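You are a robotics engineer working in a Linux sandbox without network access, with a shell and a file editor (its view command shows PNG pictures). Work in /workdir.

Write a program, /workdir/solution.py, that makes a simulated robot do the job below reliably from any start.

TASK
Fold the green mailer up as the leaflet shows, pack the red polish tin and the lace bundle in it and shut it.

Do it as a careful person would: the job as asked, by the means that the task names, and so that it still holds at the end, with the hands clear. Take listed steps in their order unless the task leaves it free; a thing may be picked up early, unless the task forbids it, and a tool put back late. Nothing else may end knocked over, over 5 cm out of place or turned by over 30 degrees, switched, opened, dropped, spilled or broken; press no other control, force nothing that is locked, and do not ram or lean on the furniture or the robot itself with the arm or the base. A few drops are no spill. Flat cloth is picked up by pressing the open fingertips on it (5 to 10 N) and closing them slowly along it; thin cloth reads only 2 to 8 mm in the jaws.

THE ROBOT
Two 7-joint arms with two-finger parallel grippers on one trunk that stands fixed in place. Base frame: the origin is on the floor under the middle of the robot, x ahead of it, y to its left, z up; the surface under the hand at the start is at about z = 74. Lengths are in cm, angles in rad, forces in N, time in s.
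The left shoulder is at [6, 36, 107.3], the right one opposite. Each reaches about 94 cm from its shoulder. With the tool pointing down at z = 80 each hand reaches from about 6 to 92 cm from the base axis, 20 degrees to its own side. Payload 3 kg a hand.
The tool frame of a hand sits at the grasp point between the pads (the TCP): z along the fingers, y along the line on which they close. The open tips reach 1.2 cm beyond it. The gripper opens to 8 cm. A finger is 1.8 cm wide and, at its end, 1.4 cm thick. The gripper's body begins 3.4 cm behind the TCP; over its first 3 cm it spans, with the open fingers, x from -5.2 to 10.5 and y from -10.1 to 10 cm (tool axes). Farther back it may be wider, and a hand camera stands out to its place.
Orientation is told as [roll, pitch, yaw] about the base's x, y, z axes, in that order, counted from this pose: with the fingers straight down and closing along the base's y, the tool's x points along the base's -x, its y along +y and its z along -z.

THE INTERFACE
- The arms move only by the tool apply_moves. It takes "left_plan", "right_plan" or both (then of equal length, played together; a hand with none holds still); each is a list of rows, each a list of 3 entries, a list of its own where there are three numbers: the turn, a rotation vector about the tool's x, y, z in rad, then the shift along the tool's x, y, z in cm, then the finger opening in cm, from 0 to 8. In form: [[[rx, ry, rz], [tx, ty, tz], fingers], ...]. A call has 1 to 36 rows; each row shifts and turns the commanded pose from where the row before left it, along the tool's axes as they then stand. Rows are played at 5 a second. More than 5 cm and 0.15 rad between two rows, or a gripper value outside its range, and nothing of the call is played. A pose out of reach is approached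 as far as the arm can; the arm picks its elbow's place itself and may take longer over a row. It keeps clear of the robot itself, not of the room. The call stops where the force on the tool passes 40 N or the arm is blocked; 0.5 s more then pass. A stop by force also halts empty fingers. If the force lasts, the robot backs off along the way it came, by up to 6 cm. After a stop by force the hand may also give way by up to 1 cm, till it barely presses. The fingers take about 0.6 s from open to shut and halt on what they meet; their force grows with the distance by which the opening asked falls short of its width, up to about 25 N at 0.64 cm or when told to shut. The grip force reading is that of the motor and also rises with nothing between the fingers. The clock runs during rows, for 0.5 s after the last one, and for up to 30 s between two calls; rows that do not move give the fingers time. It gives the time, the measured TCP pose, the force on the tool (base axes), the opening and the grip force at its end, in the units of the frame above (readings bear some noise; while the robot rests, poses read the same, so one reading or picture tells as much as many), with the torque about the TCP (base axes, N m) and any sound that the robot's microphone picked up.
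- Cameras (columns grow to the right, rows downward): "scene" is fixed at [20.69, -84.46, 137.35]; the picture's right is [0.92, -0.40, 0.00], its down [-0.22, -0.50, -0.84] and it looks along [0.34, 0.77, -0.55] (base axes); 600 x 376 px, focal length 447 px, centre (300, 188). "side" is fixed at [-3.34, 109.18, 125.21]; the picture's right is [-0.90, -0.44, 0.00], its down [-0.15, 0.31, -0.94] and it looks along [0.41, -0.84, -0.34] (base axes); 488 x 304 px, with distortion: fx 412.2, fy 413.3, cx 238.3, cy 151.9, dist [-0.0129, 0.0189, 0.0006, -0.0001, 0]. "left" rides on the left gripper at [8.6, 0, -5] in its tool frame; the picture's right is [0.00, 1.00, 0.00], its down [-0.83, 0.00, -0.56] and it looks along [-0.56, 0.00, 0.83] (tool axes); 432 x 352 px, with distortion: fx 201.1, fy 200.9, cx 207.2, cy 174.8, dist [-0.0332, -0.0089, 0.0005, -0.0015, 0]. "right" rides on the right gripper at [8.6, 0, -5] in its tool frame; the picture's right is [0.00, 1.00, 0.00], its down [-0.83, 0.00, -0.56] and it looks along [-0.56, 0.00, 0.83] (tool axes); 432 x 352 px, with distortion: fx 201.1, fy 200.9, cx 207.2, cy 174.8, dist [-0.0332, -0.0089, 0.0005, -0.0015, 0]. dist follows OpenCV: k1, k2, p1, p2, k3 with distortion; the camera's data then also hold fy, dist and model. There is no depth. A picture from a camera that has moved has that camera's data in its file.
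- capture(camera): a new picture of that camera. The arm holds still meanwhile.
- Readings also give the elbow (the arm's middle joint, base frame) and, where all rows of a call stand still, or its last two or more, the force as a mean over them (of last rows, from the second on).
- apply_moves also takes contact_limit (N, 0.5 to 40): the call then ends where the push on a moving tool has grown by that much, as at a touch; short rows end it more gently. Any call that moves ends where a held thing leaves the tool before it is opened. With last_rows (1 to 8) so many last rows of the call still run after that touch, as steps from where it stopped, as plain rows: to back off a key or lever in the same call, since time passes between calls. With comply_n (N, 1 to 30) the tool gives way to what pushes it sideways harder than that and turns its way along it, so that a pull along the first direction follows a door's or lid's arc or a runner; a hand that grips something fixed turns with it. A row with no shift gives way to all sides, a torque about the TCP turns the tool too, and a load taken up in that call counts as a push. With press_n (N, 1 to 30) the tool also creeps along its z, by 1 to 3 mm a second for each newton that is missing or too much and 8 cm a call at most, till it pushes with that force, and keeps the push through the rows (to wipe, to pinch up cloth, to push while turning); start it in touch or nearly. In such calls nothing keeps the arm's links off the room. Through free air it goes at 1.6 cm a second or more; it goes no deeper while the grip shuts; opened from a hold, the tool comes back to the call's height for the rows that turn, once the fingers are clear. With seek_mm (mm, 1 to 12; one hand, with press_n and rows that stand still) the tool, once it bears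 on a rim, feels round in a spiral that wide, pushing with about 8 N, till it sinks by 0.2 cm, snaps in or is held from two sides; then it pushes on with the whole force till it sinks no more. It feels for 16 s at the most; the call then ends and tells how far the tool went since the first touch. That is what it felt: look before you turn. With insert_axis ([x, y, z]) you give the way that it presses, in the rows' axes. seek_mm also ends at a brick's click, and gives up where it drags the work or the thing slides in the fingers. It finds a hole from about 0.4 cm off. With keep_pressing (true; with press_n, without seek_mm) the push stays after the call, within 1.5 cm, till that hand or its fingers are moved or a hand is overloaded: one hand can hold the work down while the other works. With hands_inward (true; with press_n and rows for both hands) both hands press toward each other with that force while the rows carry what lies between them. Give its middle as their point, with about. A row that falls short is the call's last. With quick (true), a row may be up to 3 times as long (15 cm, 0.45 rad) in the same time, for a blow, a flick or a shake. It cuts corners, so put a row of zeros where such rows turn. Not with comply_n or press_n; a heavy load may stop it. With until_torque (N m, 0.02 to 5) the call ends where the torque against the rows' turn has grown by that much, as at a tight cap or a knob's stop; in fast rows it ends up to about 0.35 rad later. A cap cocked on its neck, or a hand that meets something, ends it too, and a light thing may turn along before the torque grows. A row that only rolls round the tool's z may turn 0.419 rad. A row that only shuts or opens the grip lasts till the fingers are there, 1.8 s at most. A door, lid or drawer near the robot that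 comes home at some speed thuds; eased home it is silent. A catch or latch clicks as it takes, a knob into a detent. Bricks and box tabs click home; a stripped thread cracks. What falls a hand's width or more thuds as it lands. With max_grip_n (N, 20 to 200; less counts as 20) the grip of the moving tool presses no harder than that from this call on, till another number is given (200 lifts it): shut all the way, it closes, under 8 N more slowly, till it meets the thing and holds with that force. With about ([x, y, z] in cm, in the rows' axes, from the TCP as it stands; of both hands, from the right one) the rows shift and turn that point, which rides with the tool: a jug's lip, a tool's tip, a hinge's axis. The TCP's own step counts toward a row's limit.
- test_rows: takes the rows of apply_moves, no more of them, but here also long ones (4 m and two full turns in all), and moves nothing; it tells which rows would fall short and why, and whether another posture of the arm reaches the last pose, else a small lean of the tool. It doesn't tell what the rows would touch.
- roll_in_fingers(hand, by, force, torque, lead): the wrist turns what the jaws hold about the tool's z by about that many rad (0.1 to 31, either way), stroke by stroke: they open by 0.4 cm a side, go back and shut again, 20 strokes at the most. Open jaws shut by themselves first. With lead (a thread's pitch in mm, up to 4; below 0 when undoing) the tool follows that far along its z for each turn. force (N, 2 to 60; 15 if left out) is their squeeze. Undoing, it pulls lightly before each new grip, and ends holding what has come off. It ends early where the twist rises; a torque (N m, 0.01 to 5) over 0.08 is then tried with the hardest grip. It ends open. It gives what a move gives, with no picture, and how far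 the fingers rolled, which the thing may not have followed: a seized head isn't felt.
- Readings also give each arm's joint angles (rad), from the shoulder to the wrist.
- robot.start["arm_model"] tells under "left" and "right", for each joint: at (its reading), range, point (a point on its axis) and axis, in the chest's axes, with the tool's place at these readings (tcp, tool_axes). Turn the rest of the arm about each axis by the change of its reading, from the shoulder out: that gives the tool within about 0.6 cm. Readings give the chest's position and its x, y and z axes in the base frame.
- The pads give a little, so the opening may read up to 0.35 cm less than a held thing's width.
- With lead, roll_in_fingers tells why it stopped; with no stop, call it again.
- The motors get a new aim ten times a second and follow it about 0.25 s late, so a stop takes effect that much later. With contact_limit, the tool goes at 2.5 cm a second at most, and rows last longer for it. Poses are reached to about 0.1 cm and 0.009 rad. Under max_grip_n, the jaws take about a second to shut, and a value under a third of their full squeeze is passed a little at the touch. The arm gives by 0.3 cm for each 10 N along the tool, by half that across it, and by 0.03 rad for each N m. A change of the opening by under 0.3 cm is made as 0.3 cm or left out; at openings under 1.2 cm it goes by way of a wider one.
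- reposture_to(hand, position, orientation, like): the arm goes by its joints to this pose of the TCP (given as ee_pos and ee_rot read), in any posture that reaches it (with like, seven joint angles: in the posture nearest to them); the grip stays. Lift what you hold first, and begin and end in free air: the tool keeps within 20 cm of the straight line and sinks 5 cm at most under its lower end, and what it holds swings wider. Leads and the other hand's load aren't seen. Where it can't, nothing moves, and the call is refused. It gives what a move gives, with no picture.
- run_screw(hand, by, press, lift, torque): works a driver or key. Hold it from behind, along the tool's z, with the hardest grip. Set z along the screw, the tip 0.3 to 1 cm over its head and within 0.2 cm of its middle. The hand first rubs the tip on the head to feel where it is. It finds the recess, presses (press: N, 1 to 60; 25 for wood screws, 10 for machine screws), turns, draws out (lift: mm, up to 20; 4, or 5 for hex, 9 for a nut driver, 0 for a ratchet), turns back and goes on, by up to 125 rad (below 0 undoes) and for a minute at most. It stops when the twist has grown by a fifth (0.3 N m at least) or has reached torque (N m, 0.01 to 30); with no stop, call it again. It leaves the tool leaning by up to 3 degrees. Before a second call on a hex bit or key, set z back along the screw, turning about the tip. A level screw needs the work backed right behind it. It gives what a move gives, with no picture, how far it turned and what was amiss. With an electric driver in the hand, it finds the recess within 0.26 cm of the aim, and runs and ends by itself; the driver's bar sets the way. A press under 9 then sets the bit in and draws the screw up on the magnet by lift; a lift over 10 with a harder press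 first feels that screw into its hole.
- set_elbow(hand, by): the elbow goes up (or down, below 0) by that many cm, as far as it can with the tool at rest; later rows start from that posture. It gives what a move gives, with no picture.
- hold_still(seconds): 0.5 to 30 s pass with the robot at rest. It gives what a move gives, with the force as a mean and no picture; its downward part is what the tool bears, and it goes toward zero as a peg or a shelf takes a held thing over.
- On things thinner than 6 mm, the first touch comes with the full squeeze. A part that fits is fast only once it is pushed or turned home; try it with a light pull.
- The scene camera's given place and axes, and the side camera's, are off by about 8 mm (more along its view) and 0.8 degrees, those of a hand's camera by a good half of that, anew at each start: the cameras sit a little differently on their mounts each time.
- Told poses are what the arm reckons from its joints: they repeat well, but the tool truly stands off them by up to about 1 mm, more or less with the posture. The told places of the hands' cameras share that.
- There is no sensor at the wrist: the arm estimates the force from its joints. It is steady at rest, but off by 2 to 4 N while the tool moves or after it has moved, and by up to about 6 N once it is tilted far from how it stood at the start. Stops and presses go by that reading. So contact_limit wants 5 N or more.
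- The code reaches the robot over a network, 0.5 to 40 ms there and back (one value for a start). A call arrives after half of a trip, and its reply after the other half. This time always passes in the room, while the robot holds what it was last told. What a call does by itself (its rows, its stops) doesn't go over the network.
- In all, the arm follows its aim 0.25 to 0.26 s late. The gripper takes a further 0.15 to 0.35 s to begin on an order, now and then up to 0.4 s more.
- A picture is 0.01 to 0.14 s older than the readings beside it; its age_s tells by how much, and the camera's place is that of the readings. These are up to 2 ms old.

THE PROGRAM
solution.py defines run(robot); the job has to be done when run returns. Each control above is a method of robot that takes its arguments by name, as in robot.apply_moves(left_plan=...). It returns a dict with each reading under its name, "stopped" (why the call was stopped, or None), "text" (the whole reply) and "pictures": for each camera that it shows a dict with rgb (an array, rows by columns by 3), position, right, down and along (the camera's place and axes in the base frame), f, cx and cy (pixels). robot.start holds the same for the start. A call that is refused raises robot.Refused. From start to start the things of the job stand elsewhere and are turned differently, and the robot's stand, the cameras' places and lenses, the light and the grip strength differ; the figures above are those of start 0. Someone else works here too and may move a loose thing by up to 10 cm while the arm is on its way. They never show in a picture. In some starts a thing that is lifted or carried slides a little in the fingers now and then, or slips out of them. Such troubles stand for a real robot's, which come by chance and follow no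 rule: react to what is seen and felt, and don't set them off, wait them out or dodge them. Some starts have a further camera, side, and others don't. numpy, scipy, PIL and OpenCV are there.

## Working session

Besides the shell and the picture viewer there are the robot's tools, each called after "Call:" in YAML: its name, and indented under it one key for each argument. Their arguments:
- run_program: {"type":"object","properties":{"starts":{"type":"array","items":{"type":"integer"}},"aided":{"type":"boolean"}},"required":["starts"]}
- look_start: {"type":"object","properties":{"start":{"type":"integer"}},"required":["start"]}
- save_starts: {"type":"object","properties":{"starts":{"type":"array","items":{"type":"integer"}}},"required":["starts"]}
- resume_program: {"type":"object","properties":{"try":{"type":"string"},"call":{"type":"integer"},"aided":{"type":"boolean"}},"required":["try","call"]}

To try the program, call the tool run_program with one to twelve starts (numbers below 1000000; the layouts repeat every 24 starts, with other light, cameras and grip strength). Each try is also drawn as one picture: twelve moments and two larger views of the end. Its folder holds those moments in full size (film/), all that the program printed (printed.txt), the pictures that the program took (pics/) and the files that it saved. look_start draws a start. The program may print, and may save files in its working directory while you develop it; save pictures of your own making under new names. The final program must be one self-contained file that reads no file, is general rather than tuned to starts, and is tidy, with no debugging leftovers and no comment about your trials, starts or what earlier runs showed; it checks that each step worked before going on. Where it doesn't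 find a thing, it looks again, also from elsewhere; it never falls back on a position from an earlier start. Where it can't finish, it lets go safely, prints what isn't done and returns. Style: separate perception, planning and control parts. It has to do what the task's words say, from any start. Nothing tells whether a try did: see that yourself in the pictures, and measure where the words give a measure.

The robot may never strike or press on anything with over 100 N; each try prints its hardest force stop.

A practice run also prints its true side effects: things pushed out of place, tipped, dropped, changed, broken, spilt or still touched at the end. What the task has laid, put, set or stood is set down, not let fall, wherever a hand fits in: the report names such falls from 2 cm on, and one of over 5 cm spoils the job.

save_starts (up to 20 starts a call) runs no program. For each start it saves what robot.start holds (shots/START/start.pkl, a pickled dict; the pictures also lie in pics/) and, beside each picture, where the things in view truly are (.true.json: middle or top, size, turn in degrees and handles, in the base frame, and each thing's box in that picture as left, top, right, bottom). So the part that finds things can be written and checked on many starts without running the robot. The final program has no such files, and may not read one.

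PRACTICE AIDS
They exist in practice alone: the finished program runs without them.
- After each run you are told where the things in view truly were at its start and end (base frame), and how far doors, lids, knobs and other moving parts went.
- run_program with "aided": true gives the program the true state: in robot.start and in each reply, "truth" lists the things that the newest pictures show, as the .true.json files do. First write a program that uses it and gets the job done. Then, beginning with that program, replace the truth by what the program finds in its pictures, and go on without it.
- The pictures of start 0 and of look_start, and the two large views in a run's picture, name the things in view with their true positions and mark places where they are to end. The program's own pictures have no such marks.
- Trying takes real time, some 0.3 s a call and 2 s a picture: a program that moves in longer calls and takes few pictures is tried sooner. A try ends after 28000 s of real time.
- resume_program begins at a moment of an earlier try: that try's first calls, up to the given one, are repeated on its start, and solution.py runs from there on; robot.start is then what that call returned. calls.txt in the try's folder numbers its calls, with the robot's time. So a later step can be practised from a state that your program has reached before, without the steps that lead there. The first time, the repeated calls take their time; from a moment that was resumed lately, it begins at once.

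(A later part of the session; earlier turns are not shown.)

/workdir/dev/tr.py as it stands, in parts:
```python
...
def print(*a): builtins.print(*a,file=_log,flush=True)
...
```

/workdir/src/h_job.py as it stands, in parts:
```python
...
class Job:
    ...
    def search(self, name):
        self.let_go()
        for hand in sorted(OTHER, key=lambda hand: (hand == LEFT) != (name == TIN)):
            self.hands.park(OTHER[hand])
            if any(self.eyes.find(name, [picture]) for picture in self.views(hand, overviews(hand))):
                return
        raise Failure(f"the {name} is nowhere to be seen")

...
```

```bash
cd /workdir && cat src/d_arm.py; sed -n 36,300p src/f_place.py
```

```text
# ============================================================================ planning: arms

CROSS = np.cross(np.eye(3)[:, None], np.eye(3))      # the cross product as a tensor
DAMPING = 1e-3 * np.eye(6)


class Kinematics:
    """One arm, from the model that the robot tells at the start."""

    def __init__(self, start, hand):
        model = start["arm_model"][hand]
        axes, chest = np.array(start["chest axes"]).T, np.array(start["chest position"])
        self.zero, self.limits = np.array(model["at"]), np.array(model["range"])
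        self.lines, self.twists = [], []
        for point, axis in zip(model["point"] @ axes.T + chest, model["axis"] @ axes.T):
            axis, twist = axis / np.linalg.norm(axis), np.zeros((4, 4))
            twist[:3] = np.c_[np.cross(np.eye(3), axis), np.cross(point, axis)]
            self.lines.append(np.array([(*point, 1.0), (*axis, 0.0)]).T)
            self.twists.append((twist, twist @ twist))
        self.tcp, self.tool = axes @ model["tcp"] + chest, axes @ np.array(model["tool_axes"]).T
        self.hand, self.shoulder = hand, self.lines[1][:3, 0]

    def extension(self, pose):
        """How far out from the shoulder the wrist is, seen from above."""
        return float(np.hypot(*(pose.p - WRIST * pose.rot[:, 2] - self.shoulder)[:2]))

    def room_for(self, other, pose):
        """How far the other hand is to its own side of this arm, which reaches to a pose. Seen from above."""
        line, offset = (pose.p - self.shoulder)[:2], (other.p - self.shoulder)[:2]
        if offset @ line > line @ line:
            return float(np.linalg.norm(offset - line))
        return SIDE_OF[self.hand] * (line[1] * offset[0] - line[0] * offset[1]) / np.linalg.norm(line)

    def parked(self, pose):
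        """The pose with this orientation that has the wrist over the parking place."""
        return Pose(np.add(PARK[self.hand], (0.0, 0.0, WRIST)), pose.rot, pose.opening).backed(-WRIST)

    def way_up(self, pose):
        """The poses by which the hand leaves a pose upward. Near its shoulder it has to go outward as well."""
        cramped = 37.0 - self.extension(pose)
        if cramped < 0.0:
            return [pose.over(OVERHEAD)]
        outward = toward(bearing(self.parked(pose).p - pose.p))
        return [pose.over(TABLE + 11.0), pose.over(OVERHEAD).shifted(1.2 * cramped * outward)]

    def eased(self, pose):
        """A pose a little higher, and nearer to the middle of the arm's reach."""
        outward = toward(bearing(pose.backed(WRIST).p - self.shoulder))
        return pose.shifted(5.0 * np.sign(50.0 - self.extension(pose)) * outward).raised(1.5)

    def forward(self, q):
        """The TCP, the tool's axes, and for each joint a point on its axis and that axis."""
        move, placed = np.eye(4), []
        for angle, (across, square), line in zip(q - self.zero, self.twists, self.lines):
            placed.append(move @ line)
            move = move + move @ (math.sin(angle) * across + (1.0 - math.cos(angle)) * square)
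        points, axes = np.array(placed)[:, :3].transpose(2, 0, 1)
        return move[:3, :3] @ self.tcp + move[:3, 3], move[:3, :3] @ self.tool, points, axes

    def solve(self, pose, q, rounds=8, swivel=None):
        """Least joint motion from q to the pose; with swivel, the elbow is drawn that far out."""
        for i in range(rounds):
            p, rot, points, axes = self.forward(q)
            error = np.concatenate([(pose.p - p) / 30.0, rotvec(pose.rot @ rot.T)])
            steering = swivel is not None and i < rounds - 6
            if error @ error < 1e-6 and not steering:
                break
            jac = np.concatenate([np.einsum("ijk,nj,nk->in", CROSS, axes, (p - points) / 30.0), axes.T])
            inverse = np.linalg.solve(jac @ jac.T + DAMPING, jac).T
            step = inverse @ error
            if steering:
                step += (np.eye(7)[2] - inverse @ jac[:, 2]) * (swivel - q[2])
            q = (q + step * min(1.0, 0.5 / (abs(step).max() + 1e-9))).clip(*self.limits.T)
        return q, math.sqrt(error @ error), points

    def ease(self, q, points, pose):
        """How far a posture is from joint limits, singularities, the robot's body, and a low or inward elbow."""
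        limit = np.minimum(q - self.limits[:, 0], self.limits[:, 1] - q).min()
        _, outward, up = (points[3] - points[0]) * (1, SIDE_OF[self.hand], 1)
        body = min(4.0 * (2.88 - q[3]), (self.extension(pose) - 22.0) / 8.0)
        return min(limit + 0.25, 0.8 * q[5], 0.5 * (q[3] - 0.4), body, (up + 10.0) / 25.0, (outward + 25.0) / 25.0)

    def follow(self, q, poses):
        """The worst ease along a path that is tracked from q, and the last posture."""
        worst = 9.0
        for pose in poses:
            q, error, points = self.solve(pose, q)
            worst = min(worst, self.ease(q, points, pose) if error < 4e-3 else -error)
            if worst < 0.0:
                break
        return worst, q

    def posture_for(self, path):
        """How well the arm can follow a path (below 0: not at all), and the parked posture in which to set out."""
        way = self.way_up(path[0])[::-1]
        legs = (dense(self.parked(path[0]), [self.parked(path[0]), way[0]], 8.0, 20.0),
                dense(way[0], way[1:] + path[:1], 8.0, 20.0), dense(path[0], path, 8.0, 20.0))
        best = (-9.0, None)
        for low, swivel, (roll, twist) in itertools.product((2, 1), (1.1, 0.7, 0.2), ((-1, -2.4), (-1, 0.6), (1, -0.8))):
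            before, after = sum(legs[:low], []), sum(legs[low:], [])
            seed = np.array([0.2 - 0.5 * swivel, 0.4 + 0.6 * swivel, swivel, 2.0, roll * swivel, 1.1, twist])
            q = self.solve(before[-1], seed, 24, swivel)[0]
            score = self.follow(q, after)[0]
            if score > best[0] + 0.02:
                on_the_way, q = self.follow(q, before[::-1])
                best = max(best, (min(score, 1.5 * on_the_way), q), key=lambda option: option[0])
            if best[0] > 0.45:
                break
        return best

def approach(grip, opening=4.0):
    """The way along the fingers to astride a panel."""
    return [grip.opened(opening).backed(5.0), grip.opened(opening)]


def stroke_work(box):
    """The paths (hand, poses) of a stage of the job, for a mailer at this place."""
    back, handle = BackFold(box), HandleFold(box, -1)
    return [(LEFT, [back.start] + back.stroke), (RIGHT, [handle.start, handle.grip]), (LEFT, [handle.holder])]


def front_work(box):
    front, grip = FrontFold(box), HandleFold(box, -1).grip
    return [(RIGHT, [grip] + front.retreat(front.tilt(grip, front.TILT))), (LEFT, front.path())]


def back_work(box):
    back = BackFold(box)
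    return [(LEFT, back.path(18)), (RIGHT, [back.holder]),
            (RIGHT, approach(front_grip(box, RIGHT, 55)) + [front_grip(box, RIGHT)]), (LEFT, [FrontFold(box).at(60)])]


def side_work(box, side):
    hand, holder = HAND_ON[side], HAND_ON[-side]
    return [(hand, ear_sweep(box, side, True)[0]), (hand, SideFold(box, side).path()),
            (hand, back_ear_hook(box, side)[0]), (hand, ear_sweep(box, side, False)[0]),
            (hand, [ear_view(box, side)]), (holder, [front_grip(box, holder)]), (LEFT, approach(front_grip(box, LEFT)))]


def packing_work(box):
    grips = {(name, side): grasp(name, box.shifted(-9.0, 26.0 * side, 180), 0, OFFSET[name])
             for name, side in ((LACE, -1), (TIN, 1))}
    return [(HAND_ON[side], packing_way(box, name, side, grip, OFFSET[name])) for (name, side), grip in grips.items()
            ] + [(LEFT, [inside_view(box)]), (RIGHT, approach(side_grip(box, RIGHT)))]


def closing_work(box):
    return [(LEFT, sum(lid_tuck(box), [])),
            (LEFT, approach(flap_grip(box, 0, 0)) + [flap_grip(box, 0, deg) for deg in (55, 110)])
            ] + [(hand, path) for hand, side in SIDE_OF.items()
                 for path in (approach(side_grip(box, hand)), sum(wing_fold(box, side), []))]


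# holds on the flat blank: hand, side and the heading of the hand's camera. The stages begin with the first.
HOLDS = list(itertools.product((RIGHT, LEFT), (-1, 1), (180, 0)))

# stage: its work, the place that suits the arms best, and the angles that the mailer has by then
STANDING = {FRONT: 90, BACK: 90, BACK_EAR[1]: -30, BACK_EAR[-1]: -30}
HALF_DONE = {**STANDING, OUTER[1]: 90, RIDGE[1]: 90, INNER[1]: 90, FRONT_EAR[1]: 90, BACK_EAR[1]: 90}
OPEN_BOX = {**HALF_DONE, OUTER[-1]: 90, RIDGE[-1]: 90, INNER[-1]: 90, FRONT_EAR[-1]: 90, BACK_EAR[-1]: 90}
STAGES = {
    "stroke": (stroke_work, Frame(45, 7, 32), {}),
    "front": (front_work, Frame(45, 7, 32), {}),
    "back": (back_work, Frame(45, 7, 32), {}),
    1: (lambda box: side_work(box, 1), Frame(53, 8, 2), STANDING),
    -1: (lambda box: side_work(box, -1), Frame(53, 8, 2), HALF_DONE),
    "packing": (packing_work, Frame(53, 8, 2), OPEN_BOX),
    "closing": (closing_work, Frame(53, 8, 2), OPEN_BOX)}


def footprint(box, angles, count=3):
    """So many points along each edge of the mailer's panels."""
    corners = [faces[1] for faces in panel_faces(angles).values()]
    return box.world(np.vstack([c + i / count * (np.roll(c, 1, 0) - c) for c in corners for i in range(count)]))


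def surroundings(box):
    """Points of the table around the folded box, where a hand has no room to pick a thing up."""
    return box.world([(x, y, 0.0) for x in range(-12, 21, 4) for y in range(-20, 21, 4)])


def crowds(box, point):
    return np.linalg.norm(surroundings(box) - point, axis=1).min() < 3.0


def grasp(name, place, turn, offset, tilt=0.0):
    """The open fingers astride a loose thing, offset along it toward the camera and leaning away from that."""
    return place.pose(offset * toward(turn) + (0.0, 0.0, 0.55 + sin(tilt)), lean(turn, -tilt) @ down(turn),
                      8.0 if name == TIN else 6.0)


def parking_way(spot, grip):
    """Toward the robot first, which is away from the leaflet."""
    x, y, _ = spot - grip.p
    return [grip.shifted(shift) for shift in ((0, 0, CARRIED), (min(x + 5.0, 0.0), 0, CARRIED), (x, y, CARRIED), (x, y, 0))]


def packing_way(box, name, side, grip, offset):
    """Low round the lid's wing, over the rim from the front, and down into one half of the box.

    The hand's body has to stay over the rim and off the lid; so the lace bundle goes in aslant, held near its end.
    It clears the rim even if its free end droops.
    """
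    slot = box.shifted(-1.2, 3.4 * side, 180) if name == TIN else box.shifted(0.25, 3.2 * side, 180 - 29 * side)
    put = grasp(name, slot, 0.0, offset).raised(1.65)
    x, y, z = box.local(grip.raised(CARRIED).p)
    if abs(y) > 14.0:
        low = [Pose(box.world((x, np.sign(y) * max(abs(y), 26.0), z)), grip.rot, 0.0)] * int(x > -9.0) + [
            Pose(box.world((-9.0, np.sign(y) * 26.0, z)), put.rot, 0.0)]
    else:
        low = [Pose(box.world((min(x, -19.0), y, z)), put.rot, 0.0)]
    return [grip.raised(CARRIED)] + low + [
        low[-1].raised(11.5 - CARRIED), put.raised(9.5).shifted(box.rot @ (-4.0, 0.0, 0.0)), put.raised(5.6), put]


class Planner:
    """Chooses where on the table the work is done, so that the arms reach it and keep off the leaflet."""

    GOOD = 0.25     # ease of the arms at which the search ends

    def __init__(self, arms, site):
        self.arms, self.site = arms, site

    def ease(self, work, needed=0.0):
        """The worst ease of the arms over some work, less near the leaflet; below 0 where it cannot be done."""
        paths = [self.arms[hand].way_up(path[0])[::-1] + path for hand, path in work]
        hulls = [pose.hull() for path in paths for pose in dense(path[0], path, 5.0, 20.0)]
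        worst = 0.125 * (self.site.leaflet_gap(np.vstack(hulls)) - 1.0)
        for hand, path in work:
            if worst < needed:
                break
            worst = min(worst, self.arms[hand].posture_for(path)[0])
        return worst

    def place(self, stage, here, shunned=()):
        """Where to do a stage: here if that will do, or else near the place that suits the arms. Not by some points."""
        work, best_place, angles = STAGES[stage]
        grid = itertools.product(range(-15, 16, 3), range(-18, 31, 3), range(-50, 21, 5))
        places = [Frame(*best_place.origin[:2] + (x, y), best_place.heading + turn) for x, y, turn in grid]
        places.sort(key=lambda p: p.distance(best_place, 25.0) + 1.5 * max(0.0, 12.0 - self.site.inset(p.origin)))
        best = (0.0, None)
        for count, place in enumerate([here] * (here.distance(best_place, 25.0) < 12.0) + places):
            if best[0] > self.GOOD * (1.0 - count / len(places)):
                break
            if (self.site.inset(place.origin) > 7.0 and self.site.leaflet_gap(footprint(place, angles)) > 3.0
                    and not any(crowds(place, point) for point in shunned)):
                ease = self.ease(work(place), best[0])
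                for off in (1.0, -1.0):             # the mailer never gets there exactly
                    if ease > best[0]:
                        ease = min(ease, 4.0 * self.ease(work(place.shifted(0.7 * off, -0.7 * off, 1.5 * off))))
                if ease > best[0]:
                    best = (ease, place)
        require(best[1], "there is no room on the table for the work")
        return best[1]

    def routes(self, box, goal, angles):
        """The ways, as frames, by which the mailer gets to a goal without brushing the leaflet."""
        needed = min(2.8, *(self.site.leaflet_gap(footprint(end, angles)) for end in (box, goal))) - 0.3
        pivots = [goal.origin + (x, y, 0) for x, y in ((0, 0), (0, 8), (8, 0), (0, 16), (8, 10), (8, -10), (16, 0))]
        turns = [[Frame(x, y, box.heading), Frame(x, y, goal.heading)] for x, y, _ in pivots]
        for stops in [[]] + [[start.blend(end, 0.5)] for start, end in turns[:2]] + turns:
            legs = zip([box] + stops, stops + [goal])
            frames = [a.blend(b, share) for a, b in legs
                      for share in np.linspace(0.0, 1.0, 2 + int(a.distance(b, 25.0) / 4.0))[1:]]
            if all(self.site.leaflet_gap(footprint(frame, angles)) > needed and self.site.inset(frame.origin) > 4.0
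                   for frame in frames[::-1]):
                yield frames

    def route(self, box, goal, angles):
        frames = next(self.routes(box, goal, angles), None)
        require(frames, "the mailer cannot be brought past the leaflet")
        return frames

    def handles(self, box, holds, shunned=()):
        """The ways (a hold, and the heading of the other hand's camera) to take the flat blank, with their merit."""
        ways = []
        for hold in holds:
            hand, options = hold[0], []
            for way in (hold + (-90,), hold + (90,)):
                fold = HandleFold(box, *way[1:])
                room = min(self.arms[hand].room_for(fold.holder, fold.start),
                           self.arms[OTHER[hand]].room_for(fold.start, fold.holder))
                if room > 6.0 and self.site.inset(fold.start.p) > -3.0:
                    work = [(hand, [fold.start, fold.grip]), (OTHER[hand], [fold.holder])]
                    ease = min(self.ease(work), (room - 5.0) / 25.0, self.GOOD)
                    options.append((ease * (1.0 if way[3] < 0 else 0.7) - 0.12 * shunned.count(way), way))
            ways += sorted(options)[-1:]
        return sorted(ways, reverse=True)

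    def haul(self, box, ways, goal, angles, needed):
        """One of some ways to take the blank, and a route along which that hand gets it to a goal; or None."""
        for merit, way in ways:
            hand, fold = way[0], HandleFold(box, *way[1:])
            if merit > needed and self.ease([(hand, [box.carried(fold.grip, goal)])], needed) > needed:
                for route in itertools.islice(self.routes(box, goal, angles), 6):
                    drag = [fold.start, fold.grip] + [box.carried(fold.grip, frame) for frame in route]
                    if self.ease([(hand, drag)], needed) > needed:
                        return way, route
        return None

    def next_haul(self, box, goal, angles, shunned):
        """To the goal by the usual hold; else to where that is possible; else as far round as can be."""
        turn = wrap(goal.heading - box.heading)
        stops = [Frame(*goal.origin[:2] + spot, goal.heading - np.sign(turn) * short)
                 for spot in itertools.product((0, 6, -5, 12), (0, 8, -8, 16))
                 for short in (*range(-15, int(abs(turn)), 15), abs(turn))]
        stops.sort(key=lambda stop: stop.distance(goal, 35.0))

        def hauls(ways):
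            for needed in (0.15, 0.02):
                yield self.haul(box, [way for way in ways if way[1][:3] == HOLDS[0]], goal, angles, needed)
            for needed, stop in itertools.product((0.15, 0.05), stops):
                if self.haul(stop, self.handles(stop, HOLDS[:1]), goal, angles, needed):
                    yield self.haul(box, ways, stop, angles, needed)
            for needed, stop in itertools.product((0.15, 0.02), stops):
                if stop.distance(box) > 4.0:
                    yield self.haul(box, ways, stop, angles, needed)

        for failed in [shunned] + [()] * bool(shunned):
            for haul in filter(None, hauls(self.handles(box, HOLDS, failed))):
                return haul
        raise Failure("neither hand can take the blank")

    def busy_points(self, route, places, angles, way=None):
        """Points low over the table that the mailer and the hands pass, along a route and until the box is packed."""
        points, box = [footprint(frame, angles) for frame in route], route[-1]
        if way:
            points += [HandleFold(frame, *way[1:]).grip.hull() for frame in route]
            points += [HandleFold(route[0], *way[1:]).start.hull()]
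        for stage, place in places.items():
            angles = {**angles, **STAGES[stage][2]}
            points += [footprint(frame, angles) for frame in self.route(box, place, angles)]
            points += [pose.hull() for _, path in STAGES[stage][0](place) for pose in path]
            box = place
        points = np.vstack(points + [surroundings(box)])
        return points[points[:, 2] < TABLE + 4.5, :2]

    def transfer(self, name, place, way, packing, obstacles=np.zeros((0, 3))):
        """How easily a loose thing can be taken along a way, by which hand and with which grasp."""
        hands = [hand for hand in OTHER if SIDE_OF[hand] * place.origin[1] > -12.0]
        hands.sort(key=lambda hand: -SIDE_OF[hand] * place.origin[1])
        turns = (0, 180) if name == LACE else (0, 45, -45, 90, -90, 180)
        best = (0.0, None, None)
        for tilt, hand, turn in itertools.product((0,) if packing else (0, 22), hands, turns):
            style = (turn, OFFSET[name] * packing, tilt)
            grip = grasp(name, place, *style)
            if grip.touches(obstacles):
                continue
            ease = self.ease([(hand, [grip.raised(9.0), grip] + way(hand, grip))], best[0])
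            if ease > best[0]:
                best = (ease, hand, style)
            if ease > self.GOOD:
                break
        return best

    def parking(self, name, place, busy, box, obstacles):
        """The nearest place for a loose thing that is clear of some points, and from which it can be packed."""
        spots = np.array(list(itertools.product(range(28, 75, 3), range(-57, 61, 3), (TABLE,))))
        spots = [spot for spot in spots[np.argsort(np.linalg.norm(spots - place.origin, axis=1))]
                 if self.site.inset(spot) > 8.0 and self.site.leaflet_gap(spot[None]) > 13.0
                 and np.linalg.norm(busy - spot[:2], axis=1).min() > RADIUS[name] + 5.0
                 and all(np.linalg.norm((spot - arm.shoulder)[:2]) > 30.0 for arm in self.arms.values())]
        best = (0.0, None)
        for spot in spots[:12] + spots[12:60:4]:
            ease = self.transfer(name, Frame(*spot[:2], place.heading), lambda hand, grip: packing_way(
                box, name, SIDE_OF[hand], grip, OFFSET[name]), True)[0]
            if ease > best[0]:
                ease = min(ease, self.transfer(
                    name, place, lambda hand, grip: parking_way(spot, grip), False, obstacles)[0])
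                best = max(best, (ease, spot), key=lambda option: option[0])
            if best[0] > self.GOOD:
                break
        require(best[0] > 0.0, f"there is no free place for the {name}")
        return best[1]
```

```bash
cd /workdir && cat > tmp/bias.py <<'E'
import glob,re,sys,numpy as np,collections
R=collections.defaultdict(list)
for d in sorted(sum((glob.glob('/workdir/runs/%s*'%r) for r in sys.argv[1:]),[])):
    g=None; per=collections.defaultdict(list)
    for l in open(d+'/log.txt'):
        m=re.match(r'== \d+ (.*) t\d',l)
        if m: g=m[1]
        m=re.search(r'see (-?[\d.]+),(-?[\d.]+),(-?[\d.]+)',l)
        if m and 'tilt' not in l: R[g].append([float(x) for x in m.groups()])
for g,v in R.items():
    v=np.array(v); print('%-26s n%3d mean'%(g,len(v)),v.mean(0).round(2),'sd',v.std(0).round(2),'min',v.min(0),'max',v.max(0))
E
python3 tmp/bias.py 091 092; cat src/c_zeyes.py
```

```text
break the back crease      n160 mean [-0.02 -0.   -0.  ] sd [0.12 0.13 0.16] min [-0.4  -0.27 -0.5 ] max [0.26 0.33 0.4 ]
raise the front wall       n 48 mean [0.04 0.1  0.01] sd [0.09 0.08 0.19] min [-0.21 -0.08 -0.4 ] max [0.2  0.26 0.4 ]
raise the back wall        n 72 mean [0.04 0.05 0.02] sd [0.11 0.09 0.23] min [-0.16 -0.15 -0.5 ] max [0.23 0.29 0.7 ]
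fold the left ears in      n 72 mean [0.07 0.03 0.22] sd [0.16 0.09 0.45] min [-0.2  -0.18 -0.7 ] max [0.53 0.3  1.3 ]
lock the left wall         n 96 mean [ 0.11 -0.01  0.71] sd [0.19 0.07 0.5 ] min [-0.18 -0.18 -0.1 ] max [0.68 0.21 1.9 ]
fold the right ears in     n 72 mean [ 0.02 -0.01  0.11] sd [0.11 0.1  0.25] min [-0.24 -0.18 -0.4 ] max [0.24 0.32 0.8 ]
lock the right wall        n 76 mean [-0.01 -0.03  0.09] sd [0.11 0.09 0.28] min [-0.24 -0.19 -0.7 ] max [0.17 0.28 1.  ]
pack the lace bundle       n 74 mean [-0.06 -0.05  0.21] sd [0.13 0.07 0.25] min [-0.31 -0.17 -0.4 ] max [0.26 0.16 0.7 ]
pack the tin               n 74 mean [-0.07 -0.07  0.24] sd [0.13 0.08 0.32] min [-0.33 -0.24 -0.7 ] max [0.21 0.18 1.2 ]
fold the tuck flap         n 76 mean [-0.11 -0.    0.07] sd [0.14 0.14 0.3 ] min [-0.51 -0.27 -0.9 ] max [0.12 0.34 0.6 ]
fold the left wing         n 46 mean [-0.1   0.05  0.03] sd [0.15 0.12 0.42] min [-0.49 -0.15 -0.9 ] max [0.1  0.37 0.9 ]
fold the right wing        n 69 mean [-0.05 -0.1   0.09] sd [0.14 0.07 0.31] min [-0.44 -0.26 -0.6 ] max [0.19 0.15 0.7 ]
shut the lid               n 52 mean [-0.05 -0.09  0.08] sd [0.14 0.1  0.47] min [-0.4  -0.38 -1.9 ] max [0.26 0.11 0.8 ]

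# ================================================================================= perception

def grown(mask, pixels):
    """A mask dilated by some pixels, or eroded if that is below 0."""
    kernel = np.ones((2 * abs(pixels) + 1,) * 2, np.uint8)
    return (cv2.dilate if pixels > 0 else cv2.erode)(mask.astype(np.uint8), kernel) > 0


def blobs(mask, least):
    """The connected parts of a mask that have at least so many pixels, largest first."""
    _, labels, stats, _ = cv2.connectedComponentsWithStats(mask.astype(np.uint8), connectivity=4)
    sizes = stats[:, cv2.CC_STAT_AREA]
    return [labels == i for i in np.argsort(-sizes) if i and sizes[i] >= least]


class Camera:
    """What is learnt about a hand's camera: how it sits on its mount, and how it renders the table's wood."""

    def __init__(self):
        self.mount, self.wood = np.zeros(6), None


class Picture:
    """A picture without distortion, its colours measured against the wood."""

    def __init__(self, data, camera, opening):
        self.camera, self.told = camera, (np.c_[data["right"], data["down"], data["along"]], data["position"])
        self.lens = np.array([[data["f"], 0, data["cx"]], [0, data.get("fy", data["f"]), data["cy"]], [0, 0, 1]])
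        rgb = cv2.undistort(data["rgb"].astype(np.float32), self.lens, np.array(data.get("dist", np.zeros(5))))
        red, green, blue = np.moveaxis(np.log(cv2.GaussianBlur(rgb, (0, 0), 0.6) + 4.0), 2, 0)
        tones = np.stack([red - green, green - blue, green], axis=-1)
        if camera.wood is None:
            camera.wood = np.median(tones[(abs(red - green - 0.25) < 0.2) & (abs(green - blue - 0.45) < 0.2)], axis=0)
        self.redness, self.yellowness, self.light = np.moveaxis(tones - camera.wood, 2, 0)
        self.free = ~self.fingers(opening) & grown(rgb.sum(axis=2) > 0, -2)
        self.wood = (abs(self.redness) < 0.12) & (abs(self.yellowness) < 0.13) & (self.light > -1.0) & self.free
        self.green = (self.redness < -0.36) & (self.yellowness > -0.24) & self.free

    def fingers(self, opening):
        """The part of the picture that the hand's own fingers and body may hide."""
        axes, position = self.told
        tool = axes @ CAMERA_AXES.T
        finger = np.array([(x, opening / 2.0 + y, z) for x in (-1.1, 1.1) for y, z in (
            (-0.15, 1.3), (1.6, 1.3), (-0.15, -1.4), (3.4, -1.6))] + [(x, y, -3.4) for x in (-1.3, 1.3) for y in (3.5, 9.5)])
        body = np.array([(x, y, -3.2) for x in (-2.6, 2.6) for y in (-10.0, 10.0)])
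        parts = [finger, finger * (1, -1, 1)]
        parts = [np.vstack(parts)] if opening < 1.5 else parts
        return np.any([self.covered(position + (part - CAMERA) @ tool.T) for part in parts + [body]], axis=0)

    def place(self):
        """The camera's axes and position."""
        (axes, position), mount = self.told, self.camera.mount
        return axes @ Rotation.from_rotvec(mount[:3]).as_matrix(), position + axes @ mount[3:]

    def rays(self, pixels):
        rays = np.c_[pixels, np.ones(len(pixels))] @ np.linalg.inv(self.lens).T
        return rays / np.linalg.norm(rays, axis=1)[:, None]

    def on_table(self, mask, height=0.0):
        """The points at a height over the table that the pixels of a mask show."""
        axes, position = self.place()
        rays = self.rays(np.argwhere(mask)[:, ::-1]) @ axes.T
        rays = rays[rays[:, 2] < -0.2]
        return position + rays * (TABLE + height - position[2]) / rays[:, 2:]

    def pixels(self, points):
        axes, position = self.place()
        seen = (points - position) @ axes @ self.lens.T
        return np.clip(seen[..., :2] / np.maximum(seen[..., 2:], 0.1), -9e3, 9e3).astype(np.float32)

    def covered(self, points):
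        """The mask of the convex hull of some points."""
        hull = cv2.convexHull(self.pixels(points).astype(np.int32))
        return cv2.fillConvexPoly(np.zeros(self.light.shape, np.uint8), hull, 1) > 0

    def from_above(self, mask, points):
        """A mask, read at points of the table."""
        return cv2.remap(mask.astype(np.uint8), self.pixels(points), None, cv2.INTER_NEAREST) > 0


class Sight:
    """What a picture shows of a thing: rays to its outline, to pixels on it and to pixels beside it.

    The outline runs where level passes zero between the masks on and beside.
    """

    def __init__(self, picture, level, on, beside, spacing):
        self.picture, outline = picture, []
        between = grown(grown(on, -1), 3) & grown(grown(beside, -1), 4)
        for step in ((0, 1), (1, 0)):
            ahead = np.roll(level, (-step[0], -step[1]), (0, 1))
            crossing = between & (level * ahead < 0)
            share = level[crossing] / (level - ahead)[crossing]
            outline.append((np.argwhere(crossing) + share[:, None] * step)[:, ::-1])
        outline = np.vstack(outline)
        parts = [outline[::len(outline) // 500 + 1]] + [
            spacing * np.argwhere(grown(mask, -1)[::spacing, ::spacing])[:, ::-1] for mask in (on, beside)]
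        self.rays, self.counts = picture.rays(np.vstack(parts)), [len(part) for part in parts]
        self.least = np.repeat([-np.inf, 0.0, -np.inf], self.counts)
        self.most = np.repeat([np.inf, np.inf, 0.0], self.counts)

    def misfit(self, plates):
        """By how many cm each ray misses what it should meet.

        A plate is a pair of convex faces, of which the one toward the camera is seen.
        """
        axes, position = self.picture.place()
        plates = (plates - position) @ axes
        upper = np.sum((plates[:, 0, 0] - plates[:, 1, 0]) * plates[:, 0, 0], axis=1) < 0.0
        corners = np.where(upper[:, None, None], plates[:, 0], plates[:, 1])
        ahead = np.roll(corners, 1, axis=1)
        planes = np.cross(corners, ahead)
        planes *= (np.linalg.norm(corners + ahead, axis=2) / 2.0 / np.linalg.norm(planes, axis=2))[..., None]
        planes *= -np.sign(np.einsum("pci,pi->p", planes, corners.mean(axis=1)))[:, None, None]
        outside = (planes @ self.rays.T).max(axis=1).min(axis=0)
        return np.clip(outside, self.least, self.most)


def with_corners(polygon, count=8):
    """The same polygon with so many corners, the added ones along its first edge."""
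    polygon = np.asarray(polygon, float)
    return np.vstack([np.linspace(polygon[0], polygon[1], count - len(polygon) + 2), polygon[2:]])


def mailer_plates(box, angles):
    return box.world([[with_corners(face) for face in faces] for faces in panel_faces(angles).values()])


def stacked(outline, layers):
    """Plates for a thing that is made of level layers (height, scale in x, scale in y) of one outline."""
    return np.array([[[(x * long, y * wide, z) for x, y in outline]] * 2 for z, long, wide in layers])


SHAPES = {
    TIN: stacked([polar((0, 0), 2.72, deg) for deg in range(0, 360, 20)], [(z, 1, 1) for z in (0.9, 1.4, 1.95)]),
    LACE: stacked([(5.1, 0.75), (3.0, 1.2), (-3.0, 1.2), (-5.1, 0.75), (-5.1, -0.75), (-3.0, -1.2), (3.0, -1.2),
                   (5.1, -0.75)], [(0.2, 0.96, 0.8), (0.6, 1, 1), (1.1, 1, 1), (1.6, 0.9, 0.75)])}


def cost(misfit, scale):
    return float(np.mean(np.log1p((misfit / scale) ** 2)))


def settle(misfit, prior, spread, scales, start=None):
    """The values near a prior that make a misfit small. Rays that miss by more than a scale count less and less."""
    values, spread = np.array(prior if start is None else start, float), np.array(spread, float)
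    for scale in scales:
        now = misfit(values)
        slopes = np.array([misfit(values + 0.01 * step) - now for step in np.diag(spread)]) / 0.01
        weighted = slopes / (8.0 * (scale ** 2 + now ** 2))     # neighbouring rays err alike
        values -= spread * np.linalg.solve(weighted @ slopes.T + np.eye(len(values)),
                                           weighted @ now + (values - prior) / spread)
    return values


class Eyes:
    """Keeps track of the table, the mailer with all its angles and the loose things, by the hands' cameras."""

    COARSE, FINE = (2.0, 2.0, 1.0, 1.0, 0.5), (0.4, 0.3, 0.2, 0.15, 0.1, 0.1, 0.08)

    def __init__(self, robot):
        self.robot, self.cameras = robot, {hand: Camera() for hand in OTHER}
        self.site, self.box, self.things = None, None, {}
        self.angles, self.moved = {name: 0.0 for name in PANELS if name != "base"}, set()

    def shoot(self, hand, opening):
        return Picture(self.robot.capture(camera=hand)["pictures"][hand], self.cameras[hand], opening)

    # ------------------------------------------------------------------------------------- the site

    def find_site(self, pictures):
        """The table ends where, seen from above, the wood gives out."""
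        xs, ys = np.arange(0.0, 130.0, 0.5), np.arange(-90.0, 90.0, 0.5)
        grid = np.stack(np.broadcast_arrays(xs[:, None], ys, TABLE), axis=-1)
        top = np.any([picture.from_above(picture.wood | picture.green, grid) for picture in pictures], axis=0)

        def ends(along, share):
            run = along[blobs(share[None] > 0.35, 1)[0][0]]
            return run[0], run[-1]

        require(top.mean() > 0.1, "the table is not in sight")
        near, far = ends(xs, top[:, abs(ys - 15.0) < 25.0].mean(axis=1))
        right, left = ends(ys, top[abs(xs - near - 15.0) < 12.0].mean(axis=0))
        self.site = Site((near, right), (far, left), self.find_leaflet(pictures))

    def find_leaflet(self, pictures):
        """Its face is the largest bright patch that stands on the wood."""
        sights, centres = [], []
        for picture in pictures:
            bright = (picture.light > 0.25) & (picture.yellowness < -0.17) & picture.free
            face = grown(grown(bright, 3), -3)
            for blob in blobs(face, 2500)[:1]:
                near = grown(blob, 40)
                sights.append(Sight(picture, -0.15 - picture.yellowness, blob & bright, picture.wood & near, 7))
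                centres.append(picture.on_table(blob, 8.0))
        require(sights, "the leaflet is not in sight")
        x, y, _ = np.median(np.vstack(centres), axis=0)
        face = np.array([[Site.leaflet_corners(Frame(0, 0, 0))[:4] - (0, 0, TABLE)] * 2])
        starts = itertools.product(x + np.arange(-16, 9, 4), y + np.arange(-16, 17, 4), range(-30, 31, 10))
        return self.best_place(lambda place: place.world(face), sights, starts)[1]

    def best_place(self, plates, sights, starts):
        """The misfit and the place of a rigid shape that suit some sights best."""
        def misfit(values):
            shape = plates(Frame(*values))
            return np.concatenate([sight.misfit(shape) for sight in sights])

        starts = sorted(starts, key=lambda values: cost(misfit(values), 2.0))[:8]
        fits = [settle(misfit, values, (8, 8, 30), self.COARSE + self.FINE[:3]) for values in starts]
        best = min(fits, key=lambda values: cost(misfit(values), 0.3))
        return misfit(best), Frame(*best[:2], wrap(best[2]))

    # ----------------------------------------------------------------------------------- the mailer

    def off_leaflet(self, picture):
        return ~grown(picture.covered(Site.leaflet_corners(self.site.leaflet)), 3)

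    def mailer_sight(self, picture):
        around = sum(blobs(~picture.green, 2500), np.zeros_like(picture.wood))      # not what shows through its slots
        return Sight(picture, -0.26 - picture.redness, picture.green & self.off_leaflet(picture),
                     picture.wood & around, 9)

    def find_mailer(self, pictures):
        sights = [self.mailer_sight(picture) for picture in pictures]
        green = np.vstack([picture.on_table(picture.green & self.off_leaflet(picture), 2.0) for picture in pictures])
        require(len(green) > 500, "the mailer is not in sight")
        shape = mailer_plates(Frame(0, 0, 0), self.angles) - (0, 0, TABLE)
        middle, centre = np.median(green, axis=0), shape.mean(axis=(0, 1, 2))
        starts = [(*(middle + (x, y, 0) - yaw(heading) @ centre)[:2], heading)
                  for x in (-6, -2, 2, 6) for y in (-6, -2, 2, 6) for heading in range(-180, 180, 15)]
        self.box = self.best_place(lambda place: place.world(shape), sights, starts)[1]

    def calibrate(self, pictures):
        """Learns how the cameras sit from views of the flat blank. Tells whether they all agree."""
        sights, cameras = [self.mailer_sight(picture) for picture in pictures], list(self.cameras.values())

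        def misfits(values):
            self.box, cameras[0].mount, cameras[1].mount = Frame(*values[:3]), values[3:9], values[9:]
            plates = mailer_plates(self.box, self.angles)
            return [sight.misfit(plates) for sight in sights]

        prior = np.r_[self.box.origin[:2], self.box.heading, np.zeros(12)]
        spread = np.r_[3.0, 3.0, 5.0, np.tile([0.01, 0.01, 0.01, 0.5, 0.5, 0.8], 2)]
        values = settle(lambda values: np.concatenate(misfits(values)), prior, spread, self.COARSE[2:] + self.FINE)
        return all(np.mean(abs(misfit) > 0.4) < 0.1 for misfit in misfits(values))

    def expect(self, angles):
        """Notes what some creases have been folded to."""
        self.angles.update(angles)
        self.moved.update(angles)

    def track(self, pictures, doubtful=()):
        """Measures the mailer's place and angles. Doubtful creases may stand at any angle."""
        sights, names = [self.mailer_sight(picture) for picture in pictures], list(self.angles)

        def misfit(values):
            plates = mailer_plates(Frame(*values[:3]), dict(zip(names, values[3:])))
            return np.concatenate([sight.misfit(plates) for sight in sights])

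        def fitted():
            prior = np.array([*self.box.origin[:2], self.box.heading, *self.angles.values()])
            spread = np.array([3.0, 3.0, 8.0] + [6.0 if name in {*self.moved, *doubtful} else 1.5 for name in names])
            values = settle(misfit, prior, spread, self.COARSE[1:] + self.FINE[:2])
            for index in 2 * [3 + names.index(name) for name in doubtful]:
                trials = [np.r_[values[:index], deg, values[index + 1:]] for deg in range(-30, 131, 8)]
                best = min(trials, key=lambda trial: cost(misfit(trial), 0.3))
                if cost(misfit(best), 0.3) < 0.85 * cost(misfit(values), 0.3) - 0.01:
                    prior[index] = best[index]
                    values = settle(misfit, prior, spread, self.FINE[:3], best)
            values = settle(misfit, prior, spread, self.FINE, values)
            return np.sum(abs(misfit(values)) > 0.5) / (1 + sum(sum(s.counts[:2]) for s in sights)), values

        wrong, values = fitted()
        if wrong > 0.12:
            self.find_mailer(pictures)
            wrong, values = min((wrong, values), fitted(), key=lambda fit: fit[0])
        self.box, self.angles, self.moved = Frame(*values[:3]), dict(zip(names, values[3:])), set()
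        self.wrong = wrong
        require(wrong < 0.3, "the mailer does not look as it should")

    # ----------------------------------------------------------------------------- the loose things

    def find(self, name, pictures, floor=0.0, remember=True):
        """Where a loose thing lies, if some picture shows it; floor is the height of its underside."""
        fits = [fit for picture in pictures for fit in self.candidates(name, picture, floor)]
        overlap, place = max(fits, key=lambda fit: fit[0], default=(0.0, None))
        if overlap < 0.6:
            return None
        heading = self.things[name].heading if name in self.things else 180.0
        place = Frame(*place.origin[:2], heading + (name == LACE) * wrap(2.0 * (place.heading - heading)) / 2.0)
        if remember:
            self.things[name] = place
        return place

    def contents(self, picture):
        """From a picture into the open box: how many things' worth of its floor is covered, and on which side."""
        floor, rim = (picture.covered(self.box.world([(x, y, z) for x in (-5.0, 5.0) for y in (-8.4, 8.4)]))
                      for z in (1.5, RIM))
        covered = grown(grown(floor & rim & picture.free & ~picture.green, -1), 1)
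        self.area = area = 10.0 * 16.8 * covered.sum() / floor.sum()
        count = int(area > 10.0) + int(area > 32.0)
        return count, int(np.sign(self.box.local(picture.on_table(covered, 1.5))[:, 1].mean())) if count else 0

    def candidates(self, name, picture, floor):
        """Patches that are bluer than wood and have the thing's colours: how well it covers them, and where."""
        level = np.minimum(np.maximum(picture.redness, 0.0) - picture.yellowness - 0.12, picture.redness + 0.36)
        patches, shape = (level > 0) & picture.free & self.off_leaflet(picture), SHAPES[name] + (0.0, 0.0, floor)
        for blob in blobs(grown(grown(grown(patches, 1), -2), 1), 60):
            points, red = picture.on_table(blob, floor + 1.2), np.mean(picture.redness[blob] > 0.15) > 0.18
            banded = np.ptp(np.percentile(picture.light[blob], (12, 88))) > 0.5 and picture.redness[blob].mean() > -0.14
            if len(points) > 30 and 2.5 < np.ptp(points, axis=0).max() < 16.0 and (name == TIN or banded and not red):
                middle, size = points.mean(axis=0), int(np.sqrt(blob.sum()))
                heading = bearing(np.linalg.svd(points - middle, full_matrices=False)[2][0])
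                sight = Sight(picture, level, blob, (picture.wood | picture.green) & grown(blob, size), size // 12 + 1)
                place = self.best_place(lambda place: place.world(shape), [sight], [(*middle[:2], heading)])[1]
                model = picture.covered(place.world(shape.reshape(-1, 3)))
                bare_tin = name == TIN and not red      # its underside is known by the shape alone
                if self.site.inset(place.origin) > 0.0:
                    yield (model & blob).sum() / (model | blob).sum() - 0.25 * bare_tin, place
```

```bash
cd /workdir && for d in runs/089_* runs/09[0-2]_*; do if grep -q "slipped" $d/log.txt; then echo $d; grep -B4 "slipped" $d/log.txt | grep -E "slipped|  ! " | cut -c1-110; for n in $(grep -B2 "slipped" $d/log.txt | grep -oP "! \K\d+"); do grep -E "^($((n-2))|$((n-1))|$n) " $d/detail.txt | cut -c1-120; done; fi; done 2>&1 | head -70; for d in runs/092_*; do grep "shut_lid" $d/detail.txt | grep -v stopped | sed -n '/2046\|2047\|2048\|2049/p' | grep -oE "(lid|tf)=[0-9]+" | tr '\n' ' '; echo; done
```

```text
runs/089_start36
   ! 480 stopped in row 5 (left hand): the held thing left the tool; the commanded pose is now the measured on
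Trying to pack the tin: the tin slipped out of the fingers.
478 carry:1903/pack L*(12.4,33.0,4.8)F[0 3 0]/5.25  box0.2,-0.1,0  
479 carry:1903/pack L*(-8.8,26.0,4.7)F[0 1 1]/5.25  box0.2,-0.1,0  
480 carry:1903/pack L*(-8.9,25.9,13.1)F[1 0 1]/3.17  box0.2,-0.1,0  stopped in row 5 (left hand): the held thing left th
runs/090_start41
   ! 513 stopped in row 3 (right hand): the held thing left the tool; the commanded pose is now the measured o
Trying to pack the lace bundle: the lace bundle slipped out of the fingers.
511 carry:1921/pack R*(-6.6,-42.3,4.7)F[-1 -3 -2]/2.31  box-0.1,0.1,-0  
512 carry:1921/pack R*(-6.6,-42.3,4.7)F[-1 -3 -1]/2.31  box-0.1,0.1,-0  
513 carry:1921/pack R*(-7.2,-38.0,4.7)F[-2 -4 -1]/1.01  box-0.1,0.2,-0  stopped in row 3 (right hand): the held thing le
runs/090_start43
   ! 72 stopped in row 7 (left hand): the held thing left the tool; the commanded pose is now the measured one
Trying to break the back crease: the tin slipped out of the fingers.
70 carry:1921/set_aside L*(33.6,-19.1,4.8)F[1 0 0]/5.26  box-0.0,0.1,-0  
71 carry:1921/set_aside L*(33.6,-19.1,4.8)F[1 0 0]/5.26  box-0.0,0.1,-0  
72 carry:1921/set_aside L*(44.9,-24.9,4.7)F[-1  1  1]/3.98  box-0.0,0.1,-0  stopped in row 7 (left hand): the held thing
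runs/090_start46
   ! 413 stopped in row 7 (right hand): the held thing left the tool; the commanded pose is now the measured o
Trying to pack the lace bundle: the lace bundle slipped out of the fingers.
411 carry:1921/pack R*(-9.0,-26.1,13.2)F[ 0 -4 -2]/2.30  box0.2,0.1,-0  
413 carry:1921/pack R*(-7.4,-14.1,13.0)F[ 1 -4 -1]/1.43  box0.2,0.1,-0  stopped in row 7 (right hand): the held thing le
runs/090_start62
   ! 480 stopped in row 9 (right hand): the held thing left the tool; the commanded pose is now the measured o
Trying to pack the lace bundle: the lace bundle slipped out of the fingers.
478 carry:1921/pack R*(-6.6,-43.6,4.8)F[ 0  3 -3]/2.32  box0.1,0.0,-1  
479 carry:1921/pack R*(-6.6,-43.6,4.8)F[-1  3 -3]/2.32  box0.1,0.0,-1  
480 carry:1921/pack R*(-8.9,-26.1,4.7)F[-1  2 -1]/0.12  box0.1,0.1,-1  stopped in row 9 (right hand): the held thing lef
runs/092_start97
   ! 427 stopped in row 6 (right hand): the held thing left the tool; the commanded pose is now the measured o
Trying to pack the lace bundle: the lace bundle slipped out of the fingers.
   ! 459 stopped in row 1 (right hand): the held thing left the tool; the commanded pose is now the measured o
Trying to pack the lace bundle: the lace bundle slipped out of the fingers.
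425 pick:1920/pack R*(-15.7,-37.8,1.8)F[-1 -3  3]/2.32  box-0.0,0.1,-0  
426 carry:1935/pack R*(-15.7,-37.8,4.8)F[ 1 -1  1]/2.32  box-0.0,0.1,-0  
427 carry:1935/pack R*(-10.2,-28.3,4.7)F[ 2 -3  1]/1.13  box-0.0,0.1,-0  stopped in row 6 (right hand): the held thing l
457 pick:1920/pack R*(-12.0,-32.0,1.8)F[ 1 -4  3]/2.32  box0.0,0.1,-1  
458 carry:1935/pack R*(-12.1,-31.9,4.7)F[ 0 -5  2]/2.35  box0.0,0.1,-1  
459 carry:1935/pack R*(-11.6,-31.0,4.7)F[ 1 -4  2]/1.13  box0.0,0.1,-1  stopped in row 1 (right hand): the held thing le
tf=95 lid=20 lid=70 tf=104 

tf=91 lid=23 lid=72 tf=103 
tf=97 lid=18 lid=70 tf=104 
tf=102 lid=16 lid=70 tf=109 
tf=95 lid=17 lid=70 tf=104 
tf=92 lid=22 lid=68 tf=106 
tf=96 lid=20 lid=68 tf=110 
tf=90 lid=19 lid=70 tf=104 
tf=91 lid=19 lid=71 tf=104 
tf=96 lid=19 lid=68 tf=105 
tf=96 lid=19 lid=66 tf=110 
```

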